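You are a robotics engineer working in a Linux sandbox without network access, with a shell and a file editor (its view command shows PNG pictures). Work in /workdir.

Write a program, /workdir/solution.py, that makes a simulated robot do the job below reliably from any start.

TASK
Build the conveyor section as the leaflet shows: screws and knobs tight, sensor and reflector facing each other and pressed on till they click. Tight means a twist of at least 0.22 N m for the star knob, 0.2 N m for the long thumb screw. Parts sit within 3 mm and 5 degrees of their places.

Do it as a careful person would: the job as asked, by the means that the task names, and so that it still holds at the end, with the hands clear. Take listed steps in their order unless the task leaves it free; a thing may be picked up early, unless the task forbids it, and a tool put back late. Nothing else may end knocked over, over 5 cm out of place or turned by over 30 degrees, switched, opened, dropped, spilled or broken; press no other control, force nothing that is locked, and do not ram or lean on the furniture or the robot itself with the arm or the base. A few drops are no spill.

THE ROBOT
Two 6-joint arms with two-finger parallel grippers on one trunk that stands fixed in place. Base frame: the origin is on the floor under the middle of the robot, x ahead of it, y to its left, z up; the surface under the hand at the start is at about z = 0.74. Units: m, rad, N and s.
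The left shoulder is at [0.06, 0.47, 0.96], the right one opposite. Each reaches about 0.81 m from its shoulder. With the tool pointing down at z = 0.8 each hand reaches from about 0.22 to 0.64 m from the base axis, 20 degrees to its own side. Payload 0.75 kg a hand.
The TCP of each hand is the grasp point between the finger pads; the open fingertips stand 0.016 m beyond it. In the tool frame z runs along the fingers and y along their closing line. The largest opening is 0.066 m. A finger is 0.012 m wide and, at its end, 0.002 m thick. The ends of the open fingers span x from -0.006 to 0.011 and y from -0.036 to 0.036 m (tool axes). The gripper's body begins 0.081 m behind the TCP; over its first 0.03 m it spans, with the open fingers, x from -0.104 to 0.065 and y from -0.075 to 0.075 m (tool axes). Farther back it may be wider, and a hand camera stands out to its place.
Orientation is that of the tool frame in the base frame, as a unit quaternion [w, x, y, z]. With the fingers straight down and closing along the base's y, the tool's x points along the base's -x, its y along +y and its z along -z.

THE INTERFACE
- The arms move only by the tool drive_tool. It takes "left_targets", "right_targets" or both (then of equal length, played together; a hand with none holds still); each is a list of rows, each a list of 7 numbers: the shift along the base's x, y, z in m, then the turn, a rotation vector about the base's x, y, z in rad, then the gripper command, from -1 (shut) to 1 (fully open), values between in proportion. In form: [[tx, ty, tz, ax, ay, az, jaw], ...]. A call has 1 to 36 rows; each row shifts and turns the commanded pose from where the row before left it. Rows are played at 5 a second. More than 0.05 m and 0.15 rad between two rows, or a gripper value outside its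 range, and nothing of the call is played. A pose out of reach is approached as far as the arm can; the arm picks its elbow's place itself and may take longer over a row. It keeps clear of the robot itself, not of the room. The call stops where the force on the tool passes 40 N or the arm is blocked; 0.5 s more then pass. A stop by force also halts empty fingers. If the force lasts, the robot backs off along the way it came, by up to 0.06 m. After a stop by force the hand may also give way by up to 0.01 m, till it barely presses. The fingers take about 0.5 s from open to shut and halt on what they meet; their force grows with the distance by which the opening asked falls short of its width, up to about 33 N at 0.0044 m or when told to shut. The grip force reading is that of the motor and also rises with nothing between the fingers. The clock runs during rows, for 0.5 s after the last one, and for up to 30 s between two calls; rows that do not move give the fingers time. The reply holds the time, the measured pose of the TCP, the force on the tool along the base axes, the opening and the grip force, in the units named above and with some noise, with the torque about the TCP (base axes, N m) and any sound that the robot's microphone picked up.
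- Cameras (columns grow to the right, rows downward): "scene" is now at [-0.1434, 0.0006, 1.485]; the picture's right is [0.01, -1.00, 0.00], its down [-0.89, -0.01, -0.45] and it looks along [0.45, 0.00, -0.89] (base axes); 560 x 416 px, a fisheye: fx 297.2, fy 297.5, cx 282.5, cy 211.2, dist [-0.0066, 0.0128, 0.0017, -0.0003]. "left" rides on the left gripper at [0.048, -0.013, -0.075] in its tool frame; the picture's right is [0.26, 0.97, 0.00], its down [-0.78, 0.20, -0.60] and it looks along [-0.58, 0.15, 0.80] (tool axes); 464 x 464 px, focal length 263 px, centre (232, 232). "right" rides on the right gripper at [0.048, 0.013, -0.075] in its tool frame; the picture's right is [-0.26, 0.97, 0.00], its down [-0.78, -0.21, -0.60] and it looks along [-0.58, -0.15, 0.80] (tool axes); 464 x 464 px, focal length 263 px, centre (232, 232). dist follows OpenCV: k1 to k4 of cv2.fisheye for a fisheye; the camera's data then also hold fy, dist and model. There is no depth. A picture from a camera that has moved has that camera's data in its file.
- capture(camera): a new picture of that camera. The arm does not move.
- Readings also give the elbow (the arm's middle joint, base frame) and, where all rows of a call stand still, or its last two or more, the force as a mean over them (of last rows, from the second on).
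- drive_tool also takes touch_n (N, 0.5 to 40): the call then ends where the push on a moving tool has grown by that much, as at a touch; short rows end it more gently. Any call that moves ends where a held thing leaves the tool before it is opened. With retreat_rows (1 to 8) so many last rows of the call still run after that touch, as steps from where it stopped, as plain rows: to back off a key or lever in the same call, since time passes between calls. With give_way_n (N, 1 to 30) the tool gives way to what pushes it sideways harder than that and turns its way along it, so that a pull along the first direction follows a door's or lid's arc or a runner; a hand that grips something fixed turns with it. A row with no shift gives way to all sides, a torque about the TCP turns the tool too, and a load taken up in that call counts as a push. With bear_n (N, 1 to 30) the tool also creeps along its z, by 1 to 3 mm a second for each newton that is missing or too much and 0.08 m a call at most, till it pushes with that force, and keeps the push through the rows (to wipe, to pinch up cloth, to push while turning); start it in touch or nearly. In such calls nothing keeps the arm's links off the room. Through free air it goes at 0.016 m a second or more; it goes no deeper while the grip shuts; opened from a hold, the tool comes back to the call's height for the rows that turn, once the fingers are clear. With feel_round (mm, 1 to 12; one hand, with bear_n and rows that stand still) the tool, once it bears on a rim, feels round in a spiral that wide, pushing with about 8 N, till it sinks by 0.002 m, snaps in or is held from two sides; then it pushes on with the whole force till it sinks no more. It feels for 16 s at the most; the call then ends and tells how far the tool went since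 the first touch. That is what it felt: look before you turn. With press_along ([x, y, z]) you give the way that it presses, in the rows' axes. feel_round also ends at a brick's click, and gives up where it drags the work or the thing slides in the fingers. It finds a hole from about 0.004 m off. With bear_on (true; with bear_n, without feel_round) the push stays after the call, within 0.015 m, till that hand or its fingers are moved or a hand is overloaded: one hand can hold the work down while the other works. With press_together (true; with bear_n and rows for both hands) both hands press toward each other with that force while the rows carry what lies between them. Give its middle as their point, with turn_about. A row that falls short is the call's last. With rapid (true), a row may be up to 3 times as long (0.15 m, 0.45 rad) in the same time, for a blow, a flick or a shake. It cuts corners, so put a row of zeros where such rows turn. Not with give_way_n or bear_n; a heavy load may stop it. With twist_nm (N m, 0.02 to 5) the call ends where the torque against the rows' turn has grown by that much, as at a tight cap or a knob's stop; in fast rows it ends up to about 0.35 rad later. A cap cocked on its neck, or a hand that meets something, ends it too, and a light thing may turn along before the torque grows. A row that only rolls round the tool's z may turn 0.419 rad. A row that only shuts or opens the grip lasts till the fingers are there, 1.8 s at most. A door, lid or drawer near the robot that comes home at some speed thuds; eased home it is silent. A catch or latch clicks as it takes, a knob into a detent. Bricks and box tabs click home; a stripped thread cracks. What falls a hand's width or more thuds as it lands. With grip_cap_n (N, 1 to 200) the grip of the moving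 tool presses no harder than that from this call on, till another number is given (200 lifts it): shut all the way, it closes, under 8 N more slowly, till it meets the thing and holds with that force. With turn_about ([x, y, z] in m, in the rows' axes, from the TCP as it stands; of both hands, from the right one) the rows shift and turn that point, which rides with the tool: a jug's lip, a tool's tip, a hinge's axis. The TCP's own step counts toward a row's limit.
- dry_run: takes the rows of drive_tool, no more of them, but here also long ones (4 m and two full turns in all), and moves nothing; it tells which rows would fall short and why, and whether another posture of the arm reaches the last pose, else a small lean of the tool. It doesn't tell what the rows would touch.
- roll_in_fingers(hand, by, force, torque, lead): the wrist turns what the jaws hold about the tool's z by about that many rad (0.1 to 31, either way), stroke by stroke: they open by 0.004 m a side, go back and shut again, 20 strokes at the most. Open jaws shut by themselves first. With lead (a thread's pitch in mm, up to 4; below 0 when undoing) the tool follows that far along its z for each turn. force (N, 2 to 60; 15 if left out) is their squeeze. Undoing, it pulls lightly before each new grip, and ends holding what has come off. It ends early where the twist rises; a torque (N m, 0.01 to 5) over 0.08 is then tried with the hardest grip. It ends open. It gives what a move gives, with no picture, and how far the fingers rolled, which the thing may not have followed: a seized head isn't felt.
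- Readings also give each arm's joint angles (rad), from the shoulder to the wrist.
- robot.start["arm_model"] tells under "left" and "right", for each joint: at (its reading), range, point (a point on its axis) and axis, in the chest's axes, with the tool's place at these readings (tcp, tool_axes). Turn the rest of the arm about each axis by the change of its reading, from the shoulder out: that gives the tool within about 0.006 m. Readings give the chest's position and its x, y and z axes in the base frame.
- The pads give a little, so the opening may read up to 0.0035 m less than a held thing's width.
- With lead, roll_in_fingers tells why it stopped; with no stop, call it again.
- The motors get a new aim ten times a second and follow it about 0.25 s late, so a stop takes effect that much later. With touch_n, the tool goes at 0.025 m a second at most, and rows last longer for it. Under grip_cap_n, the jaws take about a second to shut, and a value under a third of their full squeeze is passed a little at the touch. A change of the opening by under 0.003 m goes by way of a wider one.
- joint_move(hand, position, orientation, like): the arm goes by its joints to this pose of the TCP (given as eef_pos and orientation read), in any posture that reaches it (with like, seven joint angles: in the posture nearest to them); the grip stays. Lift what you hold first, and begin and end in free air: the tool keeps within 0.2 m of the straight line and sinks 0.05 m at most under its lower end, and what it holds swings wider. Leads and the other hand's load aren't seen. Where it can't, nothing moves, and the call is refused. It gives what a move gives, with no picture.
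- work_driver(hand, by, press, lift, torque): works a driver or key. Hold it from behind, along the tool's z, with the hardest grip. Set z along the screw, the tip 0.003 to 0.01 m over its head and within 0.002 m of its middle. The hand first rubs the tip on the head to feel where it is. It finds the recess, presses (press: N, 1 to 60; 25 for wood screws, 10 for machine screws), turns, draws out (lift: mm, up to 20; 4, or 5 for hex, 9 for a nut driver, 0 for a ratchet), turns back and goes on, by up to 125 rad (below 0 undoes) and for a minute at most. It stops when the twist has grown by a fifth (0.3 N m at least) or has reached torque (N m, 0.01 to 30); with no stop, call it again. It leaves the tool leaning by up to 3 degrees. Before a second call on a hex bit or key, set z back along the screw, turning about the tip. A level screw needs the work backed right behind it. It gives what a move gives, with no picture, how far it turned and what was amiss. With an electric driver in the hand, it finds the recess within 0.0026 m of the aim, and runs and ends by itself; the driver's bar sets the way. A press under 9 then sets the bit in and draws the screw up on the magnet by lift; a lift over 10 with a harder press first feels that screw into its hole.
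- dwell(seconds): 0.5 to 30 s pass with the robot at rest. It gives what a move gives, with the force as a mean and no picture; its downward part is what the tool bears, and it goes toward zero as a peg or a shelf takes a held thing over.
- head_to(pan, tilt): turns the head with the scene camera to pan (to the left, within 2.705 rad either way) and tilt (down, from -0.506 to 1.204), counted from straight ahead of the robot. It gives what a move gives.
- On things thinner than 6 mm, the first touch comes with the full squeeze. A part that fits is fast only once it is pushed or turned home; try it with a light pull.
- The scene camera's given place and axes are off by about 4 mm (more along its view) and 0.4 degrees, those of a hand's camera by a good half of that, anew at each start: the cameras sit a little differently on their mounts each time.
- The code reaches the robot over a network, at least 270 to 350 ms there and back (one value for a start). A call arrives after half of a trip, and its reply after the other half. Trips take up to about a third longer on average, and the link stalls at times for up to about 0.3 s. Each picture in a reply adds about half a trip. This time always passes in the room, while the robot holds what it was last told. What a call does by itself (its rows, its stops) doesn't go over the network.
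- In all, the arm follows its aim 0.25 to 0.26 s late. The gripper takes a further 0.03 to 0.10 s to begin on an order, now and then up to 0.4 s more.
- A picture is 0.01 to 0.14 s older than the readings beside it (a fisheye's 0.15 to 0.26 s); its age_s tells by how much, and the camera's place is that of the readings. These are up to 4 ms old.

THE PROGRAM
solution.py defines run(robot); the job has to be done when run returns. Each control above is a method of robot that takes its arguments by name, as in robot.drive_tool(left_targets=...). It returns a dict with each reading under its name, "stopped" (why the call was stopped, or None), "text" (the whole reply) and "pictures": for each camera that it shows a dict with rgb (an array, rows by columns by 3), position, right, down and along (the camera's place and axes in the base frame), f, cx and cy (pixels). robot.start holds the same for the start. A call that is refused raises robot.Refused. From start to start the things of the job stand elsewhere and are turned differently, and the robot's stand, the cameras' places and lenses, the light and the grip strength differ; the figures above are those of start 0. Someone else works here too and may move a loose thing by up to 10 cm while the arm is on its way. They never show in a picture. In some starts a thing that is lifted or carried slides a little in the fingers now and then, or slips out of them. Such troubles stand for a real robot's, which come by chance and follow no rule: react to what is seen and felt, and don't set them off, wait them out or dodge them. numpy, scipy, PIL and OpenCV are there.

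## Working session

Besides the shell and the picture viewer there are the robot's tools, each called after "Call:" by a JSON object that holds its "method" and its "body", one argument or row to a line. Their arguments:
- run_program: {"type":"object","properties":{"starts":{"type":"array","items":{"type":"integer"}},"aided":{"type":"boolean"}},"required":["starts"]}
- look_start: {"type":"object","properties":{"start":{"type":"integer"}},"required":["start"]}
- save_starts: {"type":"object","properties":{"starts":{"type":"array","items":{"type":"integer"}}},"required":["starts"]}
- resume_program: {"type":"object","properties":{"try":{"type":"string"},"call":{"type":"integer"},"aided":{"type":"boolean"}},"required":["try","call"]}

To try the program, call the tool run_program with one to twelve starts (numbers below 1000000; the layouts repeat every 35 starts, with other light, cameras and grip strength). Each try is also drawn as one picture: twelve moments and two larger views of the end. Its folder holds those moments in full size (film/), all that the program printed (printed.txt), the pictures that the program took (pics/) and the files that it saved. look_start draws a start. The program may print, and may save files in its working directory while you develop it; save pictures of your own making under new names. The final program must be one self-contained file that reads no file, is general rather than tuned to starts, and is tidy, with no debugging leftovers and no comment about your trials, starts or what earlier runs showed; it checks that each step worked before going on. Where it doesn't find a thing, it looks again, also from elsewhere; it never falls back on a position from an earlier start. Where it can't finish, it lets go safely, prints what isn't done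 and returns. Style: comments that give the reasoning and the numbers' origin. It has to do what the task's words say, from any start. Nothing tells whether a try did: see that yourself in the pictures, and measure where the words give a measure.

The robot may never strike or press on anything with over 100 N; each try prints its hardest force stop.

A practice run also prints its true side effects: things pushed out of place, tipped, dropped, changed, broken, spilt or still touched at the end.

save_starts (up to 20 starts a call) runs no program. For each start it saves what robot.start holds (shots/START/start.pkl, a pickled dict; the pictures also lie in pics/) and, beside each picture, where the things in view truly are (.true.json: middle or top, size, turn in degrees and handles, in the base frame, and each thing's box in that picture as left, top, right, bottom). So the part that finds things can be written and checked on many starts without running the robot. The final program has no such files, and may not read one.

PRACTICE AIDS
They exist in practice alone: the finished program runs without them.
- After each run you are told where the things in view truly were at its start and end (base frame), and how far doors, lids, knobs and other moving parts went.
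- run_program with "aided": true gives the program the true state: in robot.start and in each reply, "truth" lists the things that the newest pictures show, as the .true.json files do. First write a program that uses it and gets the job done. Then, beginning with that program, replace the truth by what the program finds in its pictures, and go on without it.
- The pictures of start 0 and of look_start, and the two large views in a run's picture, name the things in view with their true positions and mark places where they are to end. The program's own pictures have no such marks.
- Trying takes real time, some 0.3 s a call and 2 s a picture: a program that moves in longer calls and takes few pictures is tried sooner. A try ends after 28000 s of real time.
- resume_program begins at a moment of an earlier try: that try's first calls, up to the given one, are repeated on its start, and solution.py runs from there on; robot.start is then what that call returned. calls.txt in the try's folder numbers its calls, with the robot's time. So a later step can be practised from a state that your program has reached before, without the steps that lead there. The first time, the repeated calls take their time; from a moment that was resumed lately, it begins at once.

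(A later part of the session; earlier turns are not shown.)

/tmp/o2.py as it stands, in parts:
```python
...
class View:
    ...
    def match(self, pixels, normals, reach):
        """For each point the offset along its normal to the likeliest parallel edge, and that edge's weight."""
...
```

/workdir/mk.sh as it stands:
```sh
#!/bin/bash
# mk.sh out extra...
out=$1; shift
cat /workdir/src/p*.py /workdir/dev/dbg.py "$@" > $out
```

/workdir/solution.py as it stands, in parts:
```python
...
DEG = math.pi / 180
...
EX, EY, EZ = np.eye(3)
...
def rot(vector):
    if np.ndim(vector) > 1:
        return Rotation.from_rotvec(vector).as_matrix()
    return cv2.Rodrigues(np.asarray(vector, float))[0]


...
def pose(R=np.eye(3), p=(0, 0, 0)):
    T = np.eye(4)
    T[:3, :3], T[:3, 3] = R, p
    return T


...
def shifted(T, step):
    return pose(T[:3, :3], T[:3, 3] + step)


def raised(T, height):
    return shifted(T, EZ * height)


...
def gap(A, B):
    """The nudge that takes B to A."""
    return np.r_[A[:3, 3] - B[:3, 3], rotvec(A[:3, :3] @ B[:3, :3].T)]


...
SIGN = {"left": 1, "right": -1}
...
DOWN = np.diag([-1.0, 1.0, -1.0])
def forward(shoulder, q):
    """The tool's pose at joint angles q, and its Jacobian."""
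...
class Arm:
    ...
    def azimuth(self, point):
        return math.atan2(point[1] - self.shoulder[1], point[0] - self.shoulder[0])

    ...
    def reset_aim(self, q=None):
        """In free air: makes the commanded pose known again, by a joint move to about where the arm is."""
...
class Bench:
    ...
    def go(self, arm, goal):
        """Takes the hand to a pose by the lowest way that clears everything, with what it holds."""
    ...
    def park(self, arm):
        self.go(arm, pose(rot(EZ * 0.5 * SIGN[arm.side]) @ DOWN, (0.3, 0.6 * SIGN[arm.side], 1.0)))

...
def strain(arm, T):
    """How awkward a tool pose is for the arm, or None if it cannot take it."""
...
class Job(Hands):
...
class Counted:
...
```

View /workdir/dev/m.png

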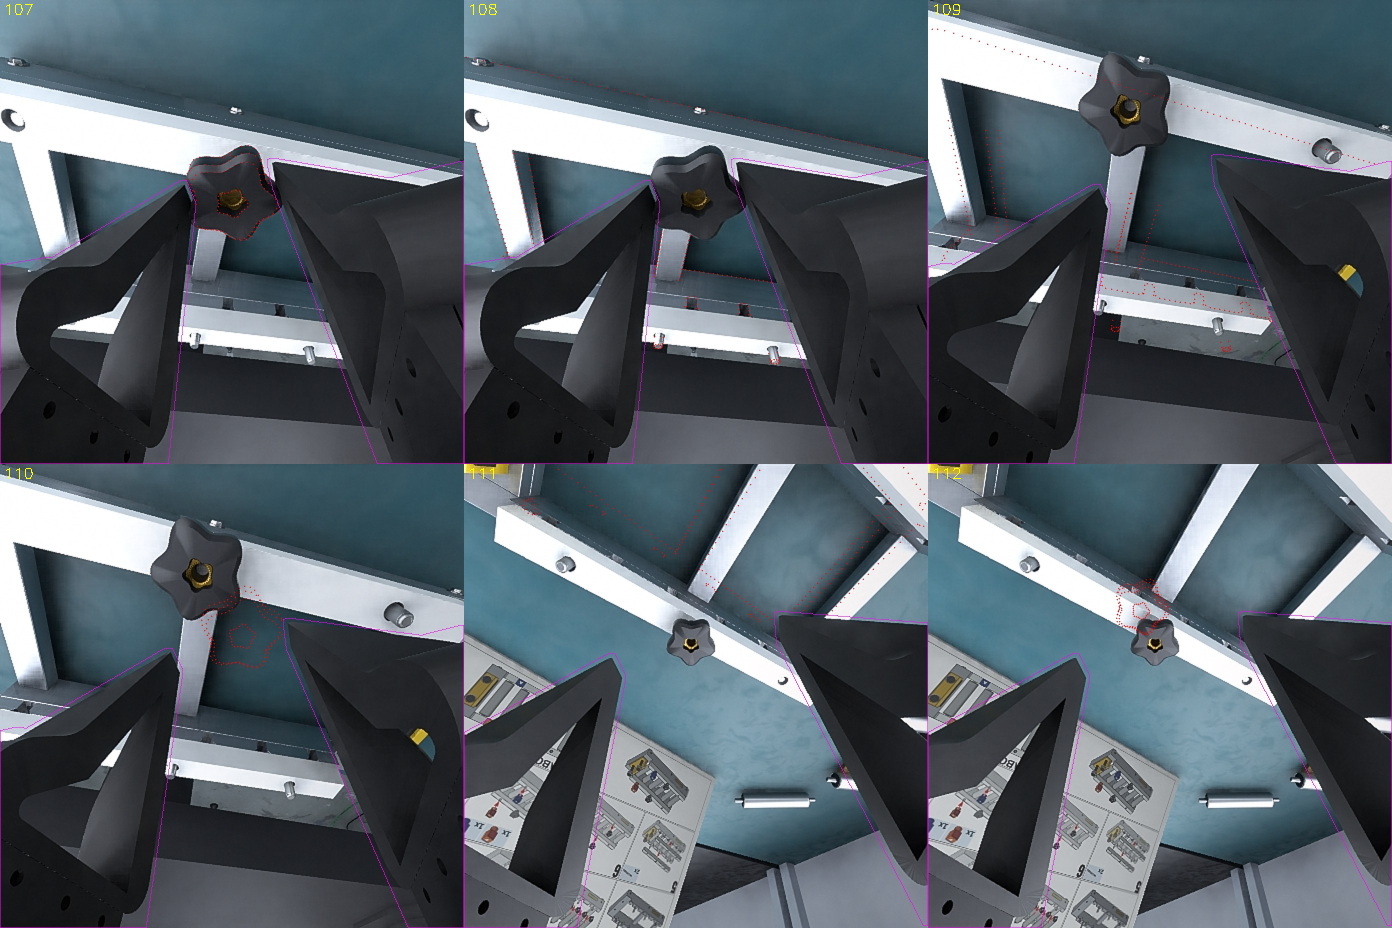

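```bash
cd /workdir; for s in 1 9 13; do echo "#### $s"; awk '/tightening the far thumb/{f=1} f' runs/028_start$s/log.txt | cut -c1-170 | grep -v "merit\|guess\|sweep\|stock" | head -42; done
```

```text
#### 1
== checkpoint 233 tightening the far thumb screw t=499
 504.3 p70 frame right score 0.65 n 201 [ 0.6  0.4 -0.3 -0.1 -0.2  0.2]
 504.3 p71 seated thumb screw right score 0.49 n 94 [-1.   0.8 -0.9  0.1  0.5 -0. ]
 516.6 stroke 0 w 25.2 turned 5.69 -0.039476202251571876 -0.07 [-0.4  0.8 -0.1] [-1.  -1.   4.1] None 
 530.5 stroke 1 w 24.8 turned 5.68 0.08996707370267548 -0.09 [-0.7  0.5  0.4] [2.3 1.4 6.4] None 
 544.3 stroke 2 w 24.5 turned 5.69 0.049617200329369386 -0.04 [-0.6  0.6 -0.7] [-2.5 -1.5  2.2] None 
 559.2 stroke 3 w 24.4 turned 5.69 -0.009642099597400608 -0.08 [-0.4  1.3 -0.1] [-0.2 -1.   3.5] None 
 572.7 stroke 4 w 24.8 turned 5.68 0.020023634544325014 -0.11 [-0.2  1.6  0.2] [-2.4 -1.4  3.1] None 
 587.3 stroke 5 w 24.8 turned 5.68 -0.09026266948794705 -0.14 [-0.7  0.4 -0. ] [1.  0.2 5. ] None 
 601.7 stroke 6 w 25.0 turned 5.40 0.10027079285096119 0.15 [0.9 9.7 0.9] [-0.8  0.4 -0.2] stopped in row 14 (right hand): the torq 
TROUBLE tightening the far thumb screw the grip on the thumb screw closed to 0 mm
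== checkpoint 305 tightening the far thumb screw t=618
 619.1 p72 frame right score 0.09 n 197 [ 0.2  0.   0.   0.   0.  -0.1]
 619.1 p73 seated thumb screw right score 0.09 n 81 [ 0.7 -0.  -0.  -0.9  0.2 -0. ]
 625.5 p74 frame right score 0.13 n 251 [ 0.4  1.7  0.2 -0.   0.   0.1]
 625.5 p75 seated thumb screw right score 0.21 n 78 [-0.5  2.2 -0.1 -1.  -0.3 -0. ]
TROUBLE tightening the far thumb screw the thumb screw is no longer where it was
== checkpoint 316 looking for the thumb screw t=636
TROUBLE looking for the thumb screw it was not found
== checkpoint 417 looking for the thumb screw t=885
TROUBLE looking for the thumb screw it was not found
== checkpoint 517 looking for the thumb screw t=1126
== checkpoint 612 fitting the far thumb screw t=1370
1382.8 p193 thumb screw right score 0.17 n 99 [-11.7 -53.3   0.    0.    0.1 108.2]
TROUBLE fitting the far thumb screw the thumb screw is no longer where it was
== checkpoint 622 looking for the thumb screw t=1394
== checkpoint 712 fitting the far thumb screw t=1636
1640.8 p230 thumb screw right score 0.13 n 107 [-12.7 -12.8   0.    0.   -0.1  -4. ]
TROUBLE fitting the far thumb screw the thumb screw is no longer where it was
== checkpoint 721 looking for the thumb screw t=1652
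== checkpoint 809 fitting the far thumb screw t=1878
1883.2 p267 thumb screw right score 0.18 n 90 [ -9.8 -12.8   0.   -0.    0.3  -8.8]
TROUBLE fitting the far thumb screw the thumb screw is no longer where it was
== checkpoint 818 looking for the thumb screw t=1894
== checkpoint 908 fitting the far thumb screw t=2128
2133.5 p304 thumb screw right score 0.15 n 89 [-11.8 -11.1   0.   -0.    0.   -5.9]
TROUBLE fitting the far thumb screw the thumb screw is no longer where it was
#### 9
== checkpoint 188 tightening the far thumb screw t=407
 412.4 p53 frame right score 0.77 n 149 [-0.6  0.9 -0.1  0.  -0.   0.1]
 412.4 p54 seated thumb screw right score 0.64 n 97 [-0.9 -0.1 -0.6  0.3  0.   0. ]
 429.0 stroke 0 w 24.4 turned 5.69 0.020107086617163285 -0.09 [-1.4  1.3  2.6] [4.5 4.3 6.1] None 
 444.9 stroke 1 w 24.9 turned 5.68 -0.10993785940805832 -0.10 [-1.6  0.9 -3. ] [-1.9 -3.2  3.9] None 
 461.1 stroke 2 w 25.0 turned 5.69 -0.061223661180379155 -0.06 [-1.3  0.9 -2.2] [1.3 1.3 4.8] None 
 476.9 stroke 3 w 25.1 turned 5.69 0.10892551426346388 -0.10 [-1.   2.  -1.8] [-5.9 -6.7  2.5] None 
 492.6 stroke 4 w 24.7 turned 5.70 0.029324392032579336 -0.05 [-1.   1.7 -1.6] [-0.5 -0.7  5.8] None 
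 508.2 stroke 5 w 24.7 turned 5.68 0.021201374202072198 -0.11 [-0.5  2.7  3.4] [0.3 0.3 6.4] None 
 523.7 stroke 6 w 24.3 turned 4.69 -0.09075259646863718 0.23 [-3.2  2.1 -4.6] [-4.  -1.7  0. ] stopped in row 13 (right hand): the torq 
 541.1 stroke 7 w 24.5 turned 0.59 0.07091762875202293 -0.23 [ 2.5 -0.1 -2. ] [8.4 6.1 8.1] None 
 551.5 stroke 8 w 25.1 turned 0.88 0.07980095368082345 0.07 [ 6.8 -3.2  0.1] [ 1.5  1.  -2.8] stopped in row 3 (right hand): the torqu 
 566.0 stroke 9 w 24.7 turned 0.58 -0.01994135835162873 -0.44 [-1.7  0.2 -2.9] [5.4 4.4 7.9] None 
 577.2 stroke 10 w 24.3 turned 0.61 -0.028953589820505544 0.05 [10.  -1.3  1.9] [ 3.5  4.9 -0.8] stopped in row 3 (right hand): the torqu 
 591.9 stroke 11 w 24.6 turned 0.59 0.06909071377212801 -0.17 [ 7.8 -0.4  5.3] [ 1.5 -2.6  2.3] None 
 602.9 stroke 12 w 24.5 turned 0.14 0.02854835684091892 0.26 [ 4.3  2.1 -3.2] [ 8.5  9.7 -0.9] stopped in row 2 (right hand): the torqu 
 616.3 stroke 13 w 24.4 turned 0.41 0.06977445675583406 -0.01 [ 4.6 -0.5 -2.1] [-2.4 -2.6 -1.6] stopped in row 10 (right hand): the torq 
 623.1 p55 frame right score 0.78 n 294 [-0.7 -0.7  0.2  0.1  0.  -0.3]
 623.1 p56 seated thumb screw right score 0.63 n 82 [-0.9 -0.6 -0.5 -0.4 -0.3 -0. ]
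== checkpoint 323 tightening the near thumb screw t=623
 625.9 p57 frame right score 0.78 n 174 [-1.1 -0.8  0.1  0.1  0.  -0.1]
 625.9 p58 seated thumb screw right score 0.71 n 99 [-0.8 -0.6 -0.9 -0.1  0.1  0. ]
 642.4 stroke 0 w 24.5 turned 5.69 0.010375505880182176 -0.10 [-1.3  2.5 -0.1] [-3.9 -4.5  3. ] None 
 658.3 stroke 1 w 24.2 turned 5.70 0.04885710738155841 -0.06 [-1.8  0.9 -0.6] [-0.8  0.6  3.9] None 
 674.2 stroke 2 w 24.6 turned 5.69 -0.0697819074815022 -0.11 [-1.8  1.2  0.4] [-2.9 -4.4  2.8] None 
 689.9 stroke 3 w 24.5 turned 5.69 -0.03001826683665644 -0.04 [-1.6  1.9 -0.8] [0.3 1.4 5.1] None 
 704.4 stroke 4 w 25.1 turned 5.68 0.04978965851316966 -0.07 [-1.7  1.4 -1. ] [1.6 1.  4.3] None 
 719.2 stroke 5 w 24.9 turned 5.68 0.06032023627917722 -0.07 [-1.2  1.9 -1.1] [0.7 1.1 2.8] None 
 734.1 stroke 6 w 24.2 turned 5.22 0.10051916314035496 0.04 [-5.  11.5 -0.8] [2.3 4.1 0.1] stopped in row 14 (right hand): the torq 
TROUBLE tightening the near thumb screw the grip on the thumb screw closed to 0 mm
== checkpoint 398 tightening the near thumb screw t=751
 752.5 p59 frame right score 0.10 n 159 [-0.5  1.3  0.1 -0.1 -0.  -0. ]
 752.5 p60 seated thumb screw right score 0.07 n 82 [-0.2  0.4 -0.  -0.4  0.  -0. ]
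 759.1 p61 frame right score 0.17 n 555 [ 0.3 -1.3 -0.2  0.   0.1  0. ]
 759.1 p62 seated thumb screw right score 0.22 n 75 [-0.3  0.3  0.   0.2 -0.1  0. ]
TROUBLE tightening the near thumb screw the thumb screw is no longer where it was
== checkpoint 409 looking for the thumb screw t=770
== checkpoint 494 fitting the near thumb screw t=988
1001.0 p98 thumb screw right score 0.42 n 26 [ 60.7  14.6  -0.    0.    0.  161.3]
TROUBLE fitting the near thumb screw neither hand can bring the thumb screw to its place
== checkpoint 501 fitting the near thumb screw t=1011
1022.2 p99 thumb screw right score 0.35 n 61 [-0.4 -1.8  0.  -0.  -0.  -1.3]
#### 13
== checkpoint 185 tightening the far thumb screw t=412
 418.0 p55 frame right score 0.77 n 186 [ 0.1 -0.5  0.  -0.   0.1  0. ]
 418.0 p56 seated thumb screw right score 0.66 n 99 [-0.8  0.3 -0.6  0.1  0.1 -0. ]
 432.4 stroke 0 w 25.1 turned 5.69 0.010660928882220191 -0.03 [ 0.4  0.5 -0.8] [7.  6.1 7.3] None 
 447.5 stroke 1 w 25.1 turned 5.69 -0.0006066825398438965 -0.08 [-0.1 -0.1  0.9] [ 0.4 -0.3  6.7] None 
 462.4 stroke 2 w 24.9 turned 5.69 -0.030893681858307057 -0.08 [0.5 0.9 3. ] [-0.1  0.1  4.4] None 
 477.2 stroke 3 w 24.3 turned 5.69 0.07864159046903875 -0.05 [0.9 1.9 1.5] [-0.5 -0.6  2. ] None 
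 491.3 stroke 4 w 24.4 turned 5.69 0.04997809723589265 -0.05 [ 0.3  0.3 -0.9] [2.2 1.5 5.7] None 
 506.7 stroke 5 w 24.1 turned 5.69 -0.12968696165831142 -0.10 [-1.4 -3.2 -3.1] [3.9 3.9 8.1] None 
 521.5 stroke 6 w 24.7 turned 4.65 -0.04042385967917214 0.22 [-1.4  0.3 -5.9] [ 1.9  2.7 -0.6] stopped in row 13 (right hand): the torq 
 539.0 stroke 7 w 25.1 turned 0.59 0.1001469241355177 -0.29 [ 4.2 -1.4 -0.1] [8.  6.1 7.6] None 
 549.8 stroke 8 w 24.8 turned 0.92 0.010279658208871674 0.08 [12.  -7.2  0.5] [8.2 3.4 0.1] stopped in row 3 (right hand): the torqu 
TROUBLE tightening the far thumb screw the grip on the thumb screw closed to 16 mm
== checkpoint 280 tightening the far thumb screw t=564
 565.3 p57 frame right score 0.32 n 187 [-2.7 -1.   0.4 -0.2  0.1 -0.1]
 565.3 p58 seated thumb screw right score 0.35 n 89 [-2.  -0.3 -0.1  0.9 -0.4  0. ]
 571.7 p59 frame right score 0.60 n 359 [-3.4 -1.9  0.2  0.1  0.2 -0.9]
 571.7 p60 seated thumb screw right score 0.70 n 77 [-0.6 -0.2 -0.4  0.4 -0.9 -0. ]
 591.4 stroke 0 w 22.3 turned 0.88 0.08988799059356715 0.05 [11.  -8.3 -2.6] [8.  7.3 1. ] stopped in row 3 (right hand): the held  
 603.9 stroke 1 w 22.8 turned 0.31 0.06005841273420368 0.13 [ 8.5 -1.1 -0.8] [-3.7 -3.6 -0.4] stopped in row 8 (right hand): the held  
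 610.2 p61 frame right score 0.70 n 311 [-0.7 -2.2  0.   0.2  0.1 -1. ]
 610.2 p62 seated thumb screw right score 0.64 n 91 [-0.9  0.4 -0.4 -0.  -0.2 -0. ]
== checkpoint 310 tightening the near thumb screw t=610
 612.8 p63 frame right score 0.72 n 166 [-0.1  0.3  0.1 -0.2  0.1 -0.3]
 612.8 p64 seated thumb screw right score 0.68 n 99 [-0.3  0.7 -0.8  0.7 -0.4  0. ]
 627.3 stroke 0 w 25.1 turned 5.69 0.04044663774921739 -0.07 [-1.9  1.2  0.4] [-2.6 -3.2  3.8] None 
 641.2 stroke 1 w 25.0 turned 5.69 -0.09048411539690666 -0.06 [-1.7  1.7 -0.5] [ 0.2 -0.3  4.5] None 
 655.1 stroke 2 w 24.6 turned 5.69 0.05997155392619278 -0.10 [-1.9  1.7 -0.2] [-0.3 -2.5  2.9] None 
 668.9 stroke 3 w 24.6 turned 5.68 0.07004454720664202 -0.08 [-2.   1.5 -0.5] [-0.9 -1.5  2.9] None 
 682.7 stroke 4 w 24.7 turned 5.69 0.01047490334451787 -0.02 [-1.6  1.8 -0.3] [-2.1 -4.3  3.6] None 
 696.5 stroke 5 w 24.8 turned 5.68 0.0294355395529465 -0.06 [-2.   1.2 -0.8] [-3.4 -5.1  3.3] None 
 710.4 stroke 6 w 24.9 turned 5.26 0.019645627674662065 0.01 [-3.4  8.7 -0.8] [ 1.2  3.3 -1. ] stopped in row 14 (right hand): the torq 
TROUBLE tightening the near thumb screw the grip on the thumb screw closed to 0 mm
== checkpoint 382 tightening the near thumb screw t=727
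 728.4 p65 frame right score 0.08 n 156 [-0.2  0.8  0.  -0.   0.  -0. ]
 728.4 p66 seated thumb screw right score 0.11 n 80 [ 0.3 -2.1  0.   0.7  0.3  0. ]
 734.8 p67 frame right score 0.14 n 565 [-1.   0.4 -0.1 -0.1  0.   0.1]
 734.8 p68 seated thumb screw right score 0.29 n 83 [ 0.9  1.7 -0.  -1.2  0.   0. ]
TROUBLE tightening the near thumb screw the thumb screw is no longer where it was
== checkpoint 393 looking for the thumb screw t=745
TROUBLE looking for the thumb screw it was not found
== checkpoint 496 looking for the thumb screw t=1010
```

```bash
cd /workdir; for s in 2 6 15; do echo "#### $s"; awk '/fitting the far thumb/{f=1} f' runs/028_start$s/log.txt | cut -c1-170 | grep -v "merit\|guess\|sweep\|stock\|slid?" | head -48; done
```

```text
#### 2
== checkpoint 159 fitting the far thumb screw t=372
 382.6 p41 thumb screw right score 0.59 n 157 [ 1.7  0.8  0.4 -0.3 -0.4 -3.3]
shift thumb screw [ 0.27 -0.02  0.74] 0 right 1.43 1
 398.0 p42 thumb screw right score 0.58 n 127 [-0.  -0.8 -0.4 -0.4 -0.5 -0.1]
  grip 25.1 of 25.0 [ 1.6  0.2  1.8  0.  -0.1  0. ]
 409.2 p43 held thumb screw right score 0.63 n 100 [-1.9 -2.  -1.1 -0.5 -0.6  2.3]
 413.1 p44 held thumb screw right score 0.61 n 101 [-0.3 -2.7 -0.1 -0.  -0.   2.1]
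  set down [ 1.4  1.1  0.6  0.2 -0.1 -0.4]
 434.2 p45 thumb screw left score 0.61 n 151 [-0.8  2.2 -0.3  0.   0.4 -1.2]
plan thumb screw right 4.83 -58 37
 447.7 p46 thumb screw right score 0.59 n 149 [ 1.1  0.2 -1.3 -0.  -0.2 -0.1]
  grip 24.5 of 25.0 [ 1.4  1.4  0.6  0.3 -0.1 -0.1]
 457.6 p47 held thumb screw right score 0.54 n 119 [-1.  -2.6  0.4  0.7 -0.1  1.9]
 465.0 p48 held thumb screw right score 0.61 n 120 [ 2.5  1.2 -0.9  1.2 -1.7  1.2]
 465.0 p49 frame right score 0.74 n 431 [-0.7  0.   0.6  0.1  0.1  0.2]
  align [ -1.7   2.2 -11.8   0.2   0.2   0.2] lean 58
 468.1 p50 held thumb screw right score 0.62 n 120 [ 2.5  1.2 -0.9  1.3 -1.7  1.2]
 468.1 p51 frame right score 0.76 n 425 [-0.3  0.   0.2  0.   0.1  0.1]
  align [  1.8  -0.  -12.2   0.2  -0.   -0.2] lean 58
   peck 0 [0. 0.] [-1.  -0.9  0.9 -0.1  0.2  0.2]
  down [ 0.7  1.3 -0.9  0.2 -0.  -0. ] [0.6 0.7 1.7]
 479.7 p52 frame right score 0.65 n 534 [-0.3 -0.8  0.1 -0.   0.1 -0. ]
 479.7 p53 seated thumb screw right score 0.68 n 129 [ 0.1  1.4 -0.9  0.1  0.  -0. ]
== checkpoint 214 fitting the near thumb screw t=480
 484.8 p54 thumb screw right score 0.53 n 155 [ 0.7  0.6 -0.1  0.9 -0.5  0.4]
shift thumb screw [ 0.27 -0.02  0.74] 0 right 2.89 1
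 499.2 p55 thumb screw right score 0.64 n 155 [ 0.4  1.5 -0.5 -1.1  0.7 -0.7]
  grip 13.0 of 14.0 [-0.1  0.7 -0.7  0.3 -0.1 -0.1]
 509.3 p56 held thumb screw right score 0.55 n 89 [-0.3 -0.4 -0.1  0.1  0.2 -0.6]
 515.6 p57 held thumb screw right score 0.61 n 89 [-1.   0.  -0.3  0.2 -0.1 -0.6]
  set down [ 1.   0.6 -1.2  0.2 -0.3  0.1]
 536.9 p58 thumb screw left score 0.58 n 147 [-3.1  1.8 -0.5  0.   0.1  0. ]
plan thumb screw left 9.67 -100 37
 542.6 p59 thumb screw left score 0.68 n 126 [ 1.1  0.7 -1.6 -0.  -0.8 -0.1]
  grip 24.3 of 25.0 [ 0.1  1.2 -0.9 -0.  -0.  -0.2]
 550.6 p60 held thumb screw left score 0.57 n 99 [ 0.1 -0.5  0.3 -0.2 -0.   0.6]
 556.9 p61 held thumb screw left score 0.51 n 97 [-0.  -0.  -0.4 -0.4 -0.2 -0.1]
 556.9 p62 frame left score 0.54 n 12 [-0.1  0.1 -0.5 -0.1  0.1 -0. ]
  align [  0.5  -1.3 -46.8  -0.   -0.7   0.1] lean 100
 560.3 p63 held thumb screw left score 0.49 n 97 [ 0.   0.  -0.4 -0.4 -0.2 -0.1]
 560.3 p64 frame left score 0.00 n 0 [0. 0. 0. 0. 0. 0.]
  align [ -0.4   2.1 -47.3   0.6  -0.4   0.1] lean 100
   peck 0 [0. 0.] [ 0.5 -1.1 48.8 -1.7 -0.3  0.1]
   peck 1 [-0.25  0.25] [ 0.5 -1.  48.9 -1.8 -0.3  0.1]
   peck 2 [-0.25  0.5 ] [ 0.6 -1.  48.7 -1.8 -0.3  0.1]
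   peck 3 [-0.25  0.5 ] [ 0.2  0.6 48.7 -1.6 -0.2  0.1]
   peck 4 [-1.  0.] [ 0.1  0.9 48.5 -1.6 -0.1  0.2]
   peck 5 [-1.   -0.25] [-0.3  0.7 48.3 -1.5 -0.1  0.2]
#### 6
== checkpoint 169 fitting the far thumb screw t=413
 415.9 p45 thumb screw right score 0.48 n 149 [ 0.8  2.8  0.  -0.   0.1  0.6]
plan thumb screw right 3.57 -46 37
 421.6 p46 thumb screw right score 0.51 n 148 [ 0.  -0.5 -0.3 -0.1  0.7 -0.3]
  grip 0.0 of 25.0 [ 14.5  -5.6  29.6  18.6   8.7 -43.2]
TROUBLE fitting the far thumb screw the grip on the thumb screw closed to 0 mm
== checkpoint 185 fitting the far thumb screw t=450
 454.3 p47 thumb screw right score 0.52 n 149 [ 0.4  0.6  0.1  0.1 -0.7  0.5]
plan thumb screw right 3.59 -46 37
 460.0 p48 thumb screw right score 0.53 n 125 [-0.2 -0.6 -0.  -0.1  0.5 -0.6]
  grip 0.0 of 25.0 [ -1.3  -1.1  23.3  23.2  11.8 -51.5]
TROUBLE fitting the far thumb screw the grip on the thumb screw closed to 0 mm
== checkpoint 201 fitting the far thumb screw t=490
 494.2 p49 thumb screw right score 0.51 n 147 [ 3.8  7.2 -0.3  0.2 -1.   6.1]
plan thumb screw right 3.82 -46 37
 499.5 p50 thumb screw right score 0.53 n 128 [-0.2  0.2  0.  -0.   0.  -0.2]
  grip 0.0 of 25.0 [-19.6   2.7  25.5  23.7  15.2 -57.1]
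TROUBLE fitting the far thumb screw the grip on the thumb screw closed to 0 mm
TROUBLE then a move was refused (it found no way there; nothing moved)
TROUBLE then a move was refused (it found no way there; nothing moved)
TROUBLE then a move was refused (it found no way there; nothing moved)
== checkpoint 215 fitting the far thumb screw t=524
 529.1 p51 thumb screw right score 0.49 n 149 [-0.3  0.2  0.7 -0.   0.2  0.5]
plan thumb screw right 3.61 -46 37
 535.2 p52 thumb screw right score 0.47 n 135 [ 0.1 -0.5  0.  -0.1  0.5 -0.3]
  grip 0.0 of 25.0 [ 17.2  -5.2  20.9  20.2  10.2 -50.2]
TROUBLE fitting the far thumb screw the grip on the thumb screw closed to 0 mm
#### 15
== checkpoint 135 fitting the far thumb screw t=321
 324.6 p37 thumb screw right score 0.60 n 149 [-0.9  1.2 -0.4  0.   0.1 -0.9]
plan thumb screw right 3.63 -46 37
 329.9 p38 thumb screw right score 0.68 n 148 [ 0.3  0.1 -0.4  0.1  0.3 -0.4]
  grip 0.0 of 25.0 [  1.4 -13.2  20.9  12.    2.  -23.7]
TROUBLE fitting the far thumb screw the grip on the thumb screw closed to 0 mm
TROUBLE then a move was refused (it found no way there; nothing moved)
TROUBLE then a move was refused (it found no way there; nothing moved)
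TROUBLE then a move was refused (it found no way there; nothing moved)
== checkpoint 149 fitting the far thumb screw t=345
 350.3 p39 thumb screw right score 0.64 n 149 [-1.2 -3.1 -0.3 -0.1 -0.2  2.6]
plan thumb screw right 3.74 -46 37
 355.1 p40 thumb screw right score 0.73 n 123 [ 0.3  0.3  0.1  0.2  0.5 -0.4]
  grip 14.3 of 25.0 [-29.6 -30.6  -3.5  10.2   6.1 -34. ]
TROUBLE fitting the far thumb screw the grip on the thumb screw closed to 14 mm
TROUBLE then a move was refused (it found no way there; nothing moved)
TROUBLE then a move was refused (it found no way there; nothing moved)
TROUBLE then a move was refused (it found no way there; nothing moved)
== checkpoint 163 fitting the far thumb screw t=375
 380.6 p41 thumb screw right score 0.61 n 149 [ -2.   -4.1  -0.6  -0.   -0.1 -11.9]
plan thumb screw right 3.71 -46 37
 386.0 p42 thumb screw right score 0.70 n 148 [ 0.6  0.2 -0.1 -0.2 -0.3 -0.1]
  grip 0.1 of 25.0 [-12.1  -4.6  -0.8   7.6   0.  -15.4]
TROUBLE fitting the far thumb screw the grip on the thumb screw closed to 0 mm
TROUBLE then a move was refused (it found no way there; nothing moved)
TROUBLE then a move was refused (it found no way there; nothing moved)
TROUBLE then a move was refused (it found no way there; nothing moved)
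== checkpoint 177 fitting the far thumb screw t=400
 402.6 p43 thumb screw right score 0.01 n 80 [-46.6  28.4  -0.    0.1  -0.1 176. ]
TROUBLE fitting the far thumb screw the thumb screw is no longer where it was
TROUBLE then a move was refused (it found no way there; nothing moved)
TROUBLE then a move was refused (it found no way there; nothing moved)
TROUBLE then a move was refused (it found no way there; nothing moved)
```

```bash
cd /workdir; python3 - <<'E'
import re
def show(f,a,b,side):
    for blk in open(f).read().split('\n#'):
        blk=blk.lstrip('#'); n=int(blk.split()[0])
        if a<=n<=b:
            L=blk.split('\n'); d={l.split(':')[0]:l.split(':',1)[1].strip() for l in L[1:] if ':' in l}
            print(re.sub(r"'position.*","",L[0])[:45],d.get('t'),d.get(side+'_eef_pos'),d.get(side+'_joint angles'),d.get(side+'_elbow'),d.get(side+'_wrist_force'),[l[:160] for l in L[1:] if not re.match(r'(t|left_\w+|right_\w+|left_joint angles|right_joint angles|chest \w+|head pan, tilt):',l) and l.strip()])
show('runs/028_start6/replies.txt',170,183,'right'); print()
show('runs/028_start15/replies.txt',136,162,'right')
E
```

```text
170 drive_tool {'right_targets': 6} 415.9 [0.3211, -0.0436, 0.8613] [1.019, 0.644, 0.0, 1.279, 0.005, 1.265, 0.009] [0.1771, -0.2776, 1.1631] [4.1, 8.6, -1.6] ["right joints allow a turn about the tool's z of: [2.967, -2.967]"]
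172 drive_tool {'right_targets': 21} 421.6 [0.3211, -0.0588, 0.8056] [1.222, 0.621, 0.0, 1.66, -0.756, 0.869, -0.958] [0.1384, -0.261, 1.1703] [0.6, -0.4, 4.3] ["right hand out of reach, approached as far as the arm can: row 16 (row 16: the arm would meet the robot's body; short by 0.003 m and 0.07 rad)", "right joints allow a turn about the tool's z of: [4.014, 0.0]"]
174 drive_tool {'right_targets': 11} 425.4 [0.3182, -0.0581, 0.8037] [1.223, 0.623, 0.0, 1.66, -0.74, 0.867, -0.976] [0.1384, -0.261, 1.1703] [1.8, 2.0, 4.1] ["right joints allow a turn about the tool's z of: [4.014, 0.0]"]
175 drive_tool {'right_targets': 11} 428.5 [0.3156, -0.0566, 0.8034] [1.229, 0.621, 0.0, 1.663, -0.742, 0.86, -0.97] [0.1355, -0.2596, 1.1701] [2.7, 7.1, 1.7] ["right joints allow a turn about the tool's z of: [4.014, 0.0]"]
176 drive_tool {'right_targets': 11} 431.6 [0.3133, -0.058, 0.8041] [1.232, 0.621, 0.0, 1.656, -0.719, 0.881, -0.956] [0.1363, -0.2612, 1.1711] [1.0, 0.4, 2.3] ["right joints allow a turn about the tool's z of: [4.014, 0.0]"]
177 drive_tool {'right_targets': 12} 434.8 [0.3112, -0.0582, 0.8018] [1.232, 0.621, 0.0, 1.658, -0.71, 0.876, -0.939] [0.1322, -0.2558, 1.1672] [1.1, 1.7, 0.2] ["right joints allow a turn about the tool's z of: [4.014, 0.0]"]
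178 drive_tool {'right_targets': 12} 437.5 [0.3141, -0.0569, 0.7885] [1.215, 0.66, 0.0, 1.625, -0.661, 0.871, -0.796] [0.1409, -0.2528, 1.1609] [1.4, 2.1, 3.3] ["right hand out of reach, approached as far as the arm can: row 9 (row 9: the arm would meet the robot's body; short by 0.005 m and 0.07 rad)", "right joints allow a turn about the tool's z of: [3.84, 0.0]"]
179 drive_tool {'right_targets': 16} 441.5 [0.3126, -0.0586, 0.7872] [1.213, 0.66, 0.0, 1.628, -0.649, 0.874, -0.789] [0.1373, -0.2519, 1.1606] [1.0, 2.6, 3.4] ["right joints allow a turn about the tool's z of: [3.84, 0.0]"]
180 drive_tool {'right_targets': 1} 442.8 [0.3132, -0.0587, 0.7876] [1.213, 0.66, 0.0, 1.628, -0.654, 0.874, -0.789] [0.1438, -0.2534, 1.1615] [2.2, 2.4, 3.6] ['left_mean force: [0.16, -0.14, -0.14]', 'right_mean force: [1.52, 2.13, 4.38]', "right joints allow a turn about the tool's z of: [3.84, 0.0]"]
181 joint_move {'hand': 'right',  443.8 [0.313, -0.0589, 0.7875] [1.213, 0.66, 0.0, 1.627, -0.651, 0.876, -0.791] [0.1438, -0.2534, 1.1615] [-0.3, -0.6, 1.8] ['stops so far: 1', "stopped (right hand): the arm was blocked (hand on the robot's body); the commanded pose is now the measured one"]
182 joint_move {'hand': 'right',  445.0 [0.3131, -0.0592, 0.7876] [1.213, 0.66, 0.0, 1.627, -0.651, 0.876, -0.792] [0.1438, -0.2534, 1.1615] [0.9, -1.3, 0.7] ['stops so far: 2', "stopped (right hand): the arm was blocked (hand on the robot's body); the commanded pose is now the measured one"]
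183 drive_tool {'right_targets': 1} 446.3 [0.3131, -0.059, 0.7876] [1.213, 0.66, 0.0, 1.627, -0.651, 0.876, -0.792] [0.1438, -0.2534, 1.1615] [0.4, 1.0, -0.4] ['left_mean force: [0.17, 0.1, 0.0]', 'right_mean force: [0.31, -0.19, -0.23]', "right joints allow a turn about the tool's z of: [3.84, -0.175]", 'stops so far: 2']

136 drive_tool {'right_targets': 10} 324.6 [0.345, -0.1634, 0.8587] [0.831, 0.372, 0.0, 1.759, -0.023, 1.011, -0.024] [0.1709, -0.3492, 1.219] [4.9, 5.5, -1.6] ["right joints allow a turn about the tool's z of: [2.967, -2.967]"]
138 drive_tool {'right_targets': 18} 329.9 [0.3197, -0.1543, 0.7993] [1.152, 0.517, 0.0, 1.902, -0.763, 0.911, -0.833] [0.1395, -0.2872, 1.1892] [0.5, 0.1, 1.7] ["right hand out of reach, approached as far as the arm can: row 16 (row 16: the arm would meet the robot's body; short by 0.007 m and 0.122 rad)", "right joints allow a turn about the tool's z of: [3.84, 0.0]"]
140 drive_tool {'right_targets': 6} 332.6 [0.3172, -0.1563, 0.7962] [1.15, 0.522, 0.0, 1.902, -0.745, 0.913, -0.826] [0.143, -0.2866, 1.1904] [-0.7, -1.4, 1.1] ["right joints allow a turn about the tool's z of: [3.84, 0.0]"]
141 drive_tool {'right_targets': 6} 334.6 [0.3155, -0.1566, 0.795] [1.15, 0.522, 0.0, 1.904, -0.735, 0.909, -0.812] [0.143, -0.2866, 1.1904] [-0.1, 1.0, 1.5] ["right joints allow a turn about the tool's z of: [3.84, 0.0]"]
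142 drive_tool {'right_targets': 7} 336.8 [0.3138, -0.1586, 0.7934] [1.147, 0.522, 0.0, 1.904, -0.712, 0.911, -0.806] [0.144, -0.2855, 1.1912] [1.0, 1.2, 0.6] ["right joints allow a turn about the tool's z of: [3.84, 0.0]"]
143 drive_tool {'right_targets': 8} 339.3 [0.3118, -0.1589, 0.7921] [1.148, 0.52, 0.0, 1.908, -0.705, 0.906, -0.785] [0.1424, -0.29, 1.1915] [1.0, 1.0, 1.8] ["right joints allow a turn about the tool's z of: [3.84, 0.0]"]
144 drive_tool {'right_targets': 8} 341.3 [0.3131, -0.16, 0.7789] [1.134, 0.548, 0.0, 1.909, -0.702, 0.871, -0.707] [0.1501, -0.2813, 1.1858] [-0.1, -0.4, 13.5] ["right hand out of reach, approached as far as the arm can: row 6 (row 6: the arm would meet the robot's body; short by 0.005 m and 0.052 rad)", "right joints allow a turn about the tool's z of: [3.665, 0.0]"]
145 drive_tool {'right_targets': 9} 344.0 [0.3127, -0.1594, 0.7772] [1.131, 0.55, 0.0, 1.909, -0.695, 0.862, -0.696] [0.1501, -0.2813, 1.1858] [1.9, -0.5, 11.3] ["right joints allow a turn about the tool's z of: [3.665, 0.0]"]
146 drive_tool {'right_targets': 1} 345.3 [0.3158, -0.1604, 0.7814] [1.127, 0.545, 0.0, 1.906, -0.7, 0.873, -0.703] [0.1493, -0.282, 1.1861] [-0.4, -2.5, 18.4] ['left_mean force: [0.41, -0.03, -0.38]', 'right_mean force: [1.18, -1.3, 16.38]', "right joints allow a turn about the tool's z of: [3.665, 0.0]"]
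150 drive_tool {'right_targets': 14} 350.3 [0.3366, -0.1687, 0.8414] [0.826, 0.382, 0.0, 1.812, 0.009, 0.956, -0.037] [0.1714, -0.3494, 1.2171] [-1.1, -0.5, -3.2] ["right joints allow a turn about the tool's z of: [2.967, -2.967]"]
152 drive_tool {'right_targets': 18} 355.1 [0.3072, -0.1729, 0.7842] [1.126, 0.515, 0.0, 1.943, -0.661, 0.883, -0.73] [0.1431, -0.2908, 1.1943] [0.2, 1.2, 2.7] ["right hand out of reach, approached as far as the arm can: row 14 (row 14: the arm would meet the robot's body; short by 0.005 m and 0.14 rad)", "right joints allow a turn about the tool's z of: [3.665, 0.0]"]
154 drive_tool {'right_targets': 11} 358.8 [0.3035, -0.1769, 0.7798] [1.124, 0.52, 0.0, 1.95, -0.644, 0.885, -0.747] [0.145, -0.2909, 1.1928] [-2.0, -4.3, 1.2] ["right joints allow a turn about the tool's z of: [3.665, 0.0]"]
155 drive_tool {'right_targets': 11} 361.9 [0.3019, -0.1761, 0.7792] [1.122, 0.518, 0.0, 1.95, -0.63, 0.88, -0.737] [0.145, -0.2909, 1.1928] [-0.1, -2.4, 2.1] ["right joints allow a turn about the tool's z of: [3.665, 0.0]"]
156 drive_tool {'right_targets': 11} 364.9 [0.2994, -0.1773, 0.7774] [1.121, 0.52, 0.0, 1.953, -0.614, 0.876, -0.724] [0.145, -0.2909, 1.1928] [-1.0, -1.4, 2.3] ["right joints allow a turn about the tool's z of: [3.665, 0.0]"]
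157 drive_tool {'right_targets': 11} 368.0 [0.2971, -0.1804, 0.7756] [1.117, 0.518, 0.0, 1.962, -0.602, 0.873, -0.716] [0.1479, -0.2908, 1.1918] [-1.1, -3.2, 0.8] ["right joints allow a turn about the tool's z of: [3.665, 0.0]"]
158 drive_tool {'right_targets': 11} 371.0 [0.2961, -0.1764, 0.7595] [1.121, 0.562, 0.0, 1.951, -0.609, 0.836, -0.646] [0.1504, -0.2825, 1.1836] [-6.0, -4.7, 20.4] ["right joints allow a turn about the tool's z of: [3.665, 0.0]"]
159 drive_tool {'right_targets': 12} 374.2 [0.2942, -0.1771, 0.759] [1.119, 0.559, 0.0, 1.957, -0.597, 0.829, -0.651] [0.1503, -0.283, 1.1816] [-3.7, -4.8, 24.7] ["right joints allow a turn about the tool's z of: [3.665, 0.0]"]
160 drive_tool {'right_targets': 1} 375.3 [0.2834, -0.1839, 0.7576] [1.136, 0.56, 0.0, 1.967, -0.574, 0.864, -0.653] [0.1477, -0.2786, 1.1816] [-0.4, 0.3, -0.8] ['left_mean force: [0.66, 0.2, 0.07]', 'right_mean force: [-8.59, -7.75, 27.36]', "right joints allow a turn about the tool's z of: [3.665, 0.0]", 'stops so far: 1, the hardest at 51 N', 'stopped in row 1 (right hand): the force on the tool passed its limit at 51 N (the readings are from after the stop); the commanded pose is now the measured one']
```

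```bash
cd /workdir; ls runs/028_start15 runs/028_start15/film | head -60; grep -h -o "(row [0-9]*: [^;)]*" runs/02[3-8]*/replies.txt | sed 's/row [0-9]*//' | sort | uniq -c; grep -h "^stopped" runs/02[3-8]*/replies.txt | sed 's/row [0-9]*//; s/[0-9]* N/N/' | cut -c1-200 | sort | uniq -c
```

```text
runs/028_start15:
calls.txt
ck0.pkl
ck108.pkl
ck135.pkl
ck149.pkl
ck163.pkl
ck177.pkl
ck47.pkl
film
film.png
log.txt
pics
printed.txt
replies.txt
solution.py
v

runs/028_start15/film:
00_0s.png
01_13s.png
02_56s.png
03_80s.png
04_111s.png
05_134s.png
06_162s.png
07_192s.png
08_238s.png
09_282s.png
10_355s.png
11_410s.png
     27 (: the arm would meet the robot's body
      1 stopped (left hand): the held thing left the tool; the commanded pose is now the measured one
      6 stopped (right hand): the arm was blocked (hand on the robot's body); the commanded pose is now the measured one
      1 stopped (right hand): the held thing left the tool; the commanded pose is now the measured one
      6 stopped in  (left hand): the arm was blocked; the commanded pose is now the measured one
      1 stopped in  (left hand): the held thing left the tool; the commanded pose is now the measured one
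      1 stopped in  (right hand): the arm was blocked; the commanded pose is now the measured one
      2 stopped in  (right hand): the force on the tool passed its limit at N (the readings are from after the stop); the commanded pose is now the measured one
      6 stopped in  (right hand): the held thing left the tool; the commanded pose is now the measured one
     16 stopped in  (right hand): the torque grew by the amount asked; the commanded pose is now the measured one
```

View /workdir/runs/028_start15/film.png

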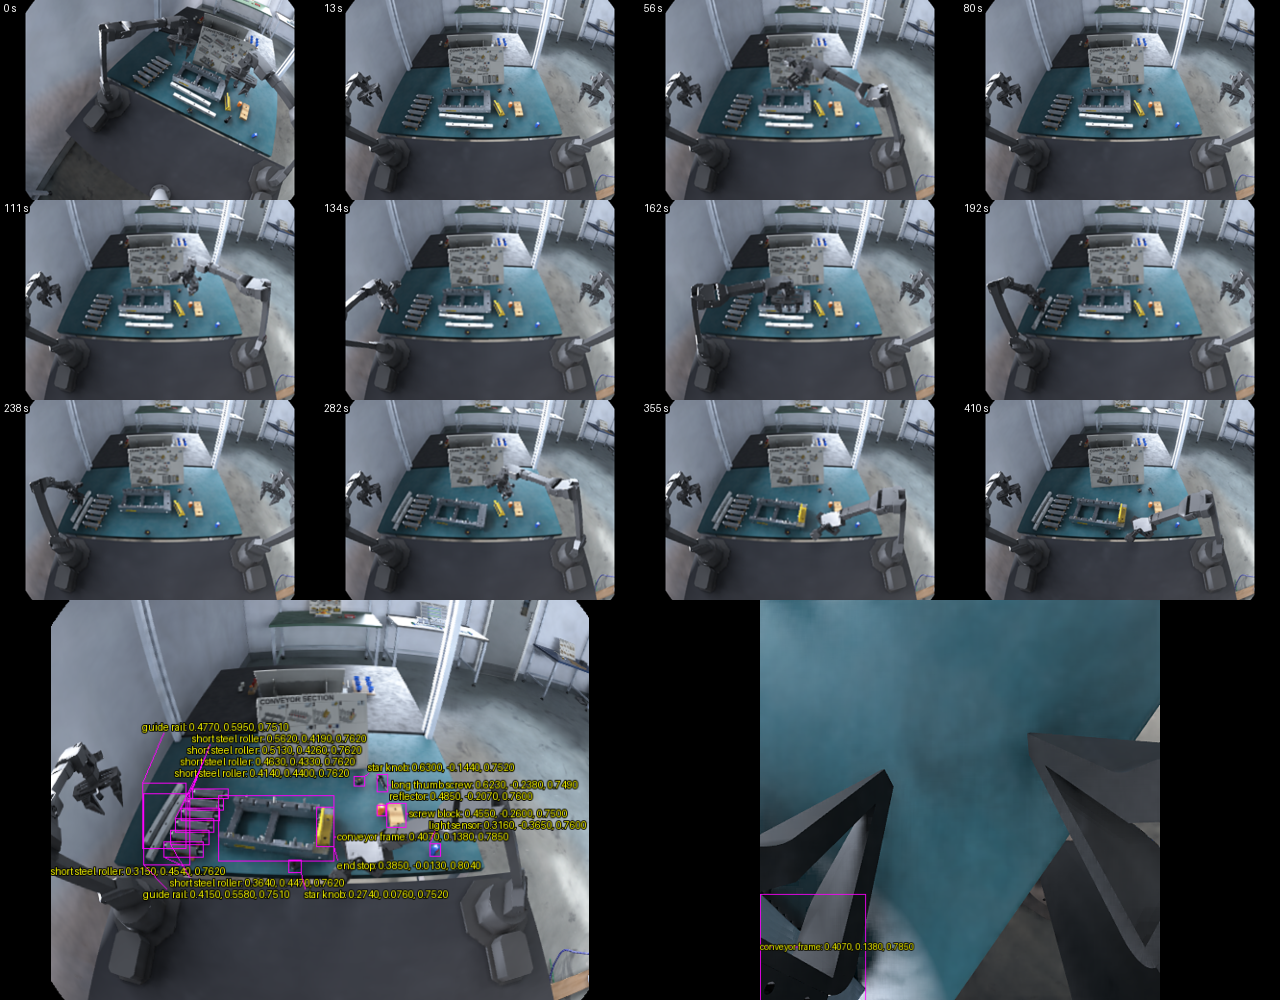

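```bash
cd /workdir; cat > dev/b1.py <<'E'
import re
def run(robot):
    robot=Counted(robot); job=Job(robot); rig=job.rig
    for arm in job.arms: arm.reset_aim(); job.park(arm)
    rng=np.random.default_rng(0); out=[]
    for arm in job.arms:
        m=SIGN[arm.side]
        job.go(arm,pose(rot(EZ*-0.7*m)@DOWN,(0.42,0.15*m,0.95)))
        C=forward(arm.told_shoulder,arm.aim)[0]
        def probe(T,step):
            d=gap(raised(T,max(0.95-T[2,3],0)),C); d2=[0,0,min(T[2,3]-0.95,0),0,0,0]
            rows=[[*d.tolist(),0.0],[*d2,0.0]]+[[*step,0,0,0,0.0]]*34
            try: r=robot.dry_run(**{arm.side+'_targets':rows})
            except robot.Refused as e: out.append((arm.side,T,step,'refused '+str(e))); return
            out.append((arm.side,T,step,r['text']))
        for x,y in ((0.12,0.15),(0.18,0.2),(0.0,0.15)):
            probe(pose(rot(EZ*arm.azimuth((x,y*m)))@DOWN,(x,y*m,0.96)),(0,0,-0.004))
        n=0
        while n<110:
            z=rng.choice([0.755,0.80,0.85]); y=m*rng.uniform(-0.02,0.6); lean=rng.uniform(0,80)*DEG; az=rng.uniform(-100,100)*DEG
            R=rot(EZ*az)@rot(EY*-lean)@rot(EZ*rng.choice([0,0,0,90,180,270,45,-45])*DEG)@DOWN
            T=pose(R,(0.40,y,z))
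            if any(strain(arm,shifted(T,(-s,0,0))) is None for s in (0,0.08,0.15)): continue
            n+=1; probe(T,(-0.006,0,0))
        job.park(arm)
    pickle.dump(out,open('body.pkl','wb'))
E
./mk.sh solution.py dev/b1.py
```

```text
(no output)
```

Call:
{"method": "run_program", "body": {
  "starts": [15],
  "aided": true
}}

```text
start 15: the program ran to its end; ended at 101 s after 234 calls; force stops 0; side effects: none; picture: runs/029_start15/film.png
truly, at the start (base frame, m): conveyor frame middle [0.518, 0.104, 0.785], turned -91.0 degrees; short steel roller middle [0.315, 0.454, 0.762], turned -98.0 degrees; short steel roller middle [0.364, 0.447, 0.762], turned -98.0 degrees; short steel roller middle [0.414, 0.44, 0.762], turned -98.0 degrees; short steel roller middle [0.463, 0.433, 0.762], turned -98.0 degrees; short steel roller middle [0.513, 0.426, 0.762], turned -98.0 degrees; short steel roller middle [0.562, 0.419, 0.762], turned -98.0 degrees; guide rail middle [0.325, 0.069, 0.751], turned 88.0 degrees; guide rail middle [0.388, 0.125, 0.751], turned -95.0 degrees; end stop middle [0.458, -0.127, 0.762], turned -71.0 degrees; star knob middle [0.274, 0.076, 0.752], turned -90.0 degrees; star knob middle [0.63, -0.144, 0.752], turned 33.0 degrees; long thumb screw middle [0.349, -0.165, 0.75], turned -116.0 degrees; long thumb screw middle [0.623, -0.238, 0.749], turned 112.0 degrees; light sensor middle [0.316, -0.365, 0.76], turned 123.0 degrees; reflector middle [0.485, -0.207, 0.76], turned 89.0 degrees
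truly, at the end (base frame, m): conveyor frame middle [0.518, 0.104, 0.785], turned -91.0 degrees; short steel roller middle [0.315, 0.454, 0.762], turned -98.0 degrees; short steel roller middle [0.364, 0.447, 0.762], turned -98.0 degrees; short steel roller middle [0.414, 0.44, 0.762], turned -98.0 degrees; short steel roller middle [0.463, 0.433, 0.762], turned -98.0 degrees; short steel roller middle [0.513, 0.426, 0.762], turned -98.0 degrees; short steel roller middle [0.562, 0.419, 0.762], turned -98.0 degrees; guide rail middle [0.325, 0.069, 0.751], turned 88.0 degrees; guide rail middle [0.388, 0.125, 0.751], turned -95.0 degrees; end stop middle [0.458, -0.127, 0.762], turned -71.0 degrees; star knob middle [0.274, 0.076, 0.752], turned -90.0 degrees; star knob middle [0.63, -0.144, 0.752], turned 33.0 degrees; long thumb screw middle [0.349, -0.165, 0.75], turned -116.0 degrees; long thumb screw middle [0.623, -0.238, 0.749], turned 112.0 degrees; light sensor middle [0.316, -0.365, 0.76], turned 123.0 degrees; reflector middle [0.485, -0.207, 0.76], turned 89.0 degrees
```

```bash
cd /workdir; python3 - <<'E'
import pickle
o=pickle.load(open('runs/029_start15/body.pkl','rb'))
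for k in (0,1,2,3,4,5,6,7,8,9): print(o[k][0],o[k][1][:3,3],o[k][3][:420].replace('\n',' | ')); print()
E
```

```text
left [0.12 0.15 0.96] left hand would fall short: row 30, 31, 32, 33, 34, 35, 36 (row 30: the arm would meet the robot's body; short by 0.005 m and 0.0 rad; no clear posture reaches the last pose from here)

left [0.18 0.2  0.96] left hand would fall short: row 30, 31, 32, 33, 34, 35, 36 (row 30: the arm would meet the robot's body; short by 0.005 m and 0.0 rad; no clear posture reaches the last pose from here)

left [0.   0.15 0.96] left hand would fall short: row 30, 31, 32, 33, 34, 35, 36 (row 30: the arm would meet the robot's body; short by 0.005 m and 0.0 rad; no clear posture reaches the last pose from here)

left [0.4        0.14726776 0.85      ] every row is in reach

left [0.4       0.5597449 0.8      ] left hand would fall short: row 31, 32, 33, 34, 35, 36 (row 31: the arm would meet the robot's body; short by 0.005 m and 0.0 rad; no clear posture reaches the last pose from here)

left [0.4        0.05705563 0.8       ] left hand would fall short: row 23, 24, 25, 26, 27, 28, 29, 30, 31, 32, 33, 34, 35, 36 (row 23: the arm would meet the robot's body; short by 0.005 m and 0.0 rad; no clear posture reaches the last pose from here)

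left [0.4        0.01631218 0.85      ] left hand would fall short: row 34, 35, 36 (row 34: the arm would meet the robot's body; short by 0.007 m and 0.0 rad; no clear posture reaches the last pose from here; it does with the tool turned by [0.227, 0.436, -0.175] rad about the base axes)

left [0.4        0.39663682 0.85      ] left hand would fall short: row 34, 35, 36 (row 34: the arm would meet the robot's body; short by 0.006 m and 0.0 rad; no clear posture reaches the last pose from here; it does with the tool turned by [0.017, 0.506, 0.14] rad about the base axes)

left [0.4        0.43537981 0.755     ] left hand would fall short: row 20, 21, 22, 23, 24, 25, 26, 27, 28, 29, 30, 31, 32, 33, 34, 35, 36 (row 20: the arm would meet the robot's body; short by 0.006 m and 0.0 rad; no clear posture reaches the last pose from here; it does with the tool turned by [-0.349, 0.227, 0.314] rad about the base axes)

left [0.4        0.31413933 0.85      ] left hand would fall short: row 34, 35, 36 (row 34: the arm would meet the robot's body; short by 0.006 m and 0.0 rad; no clear posture reaches the last pose from here; it does with the tool turned by [-0.175, 0.157, 0.105] rad about the base axes)
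```

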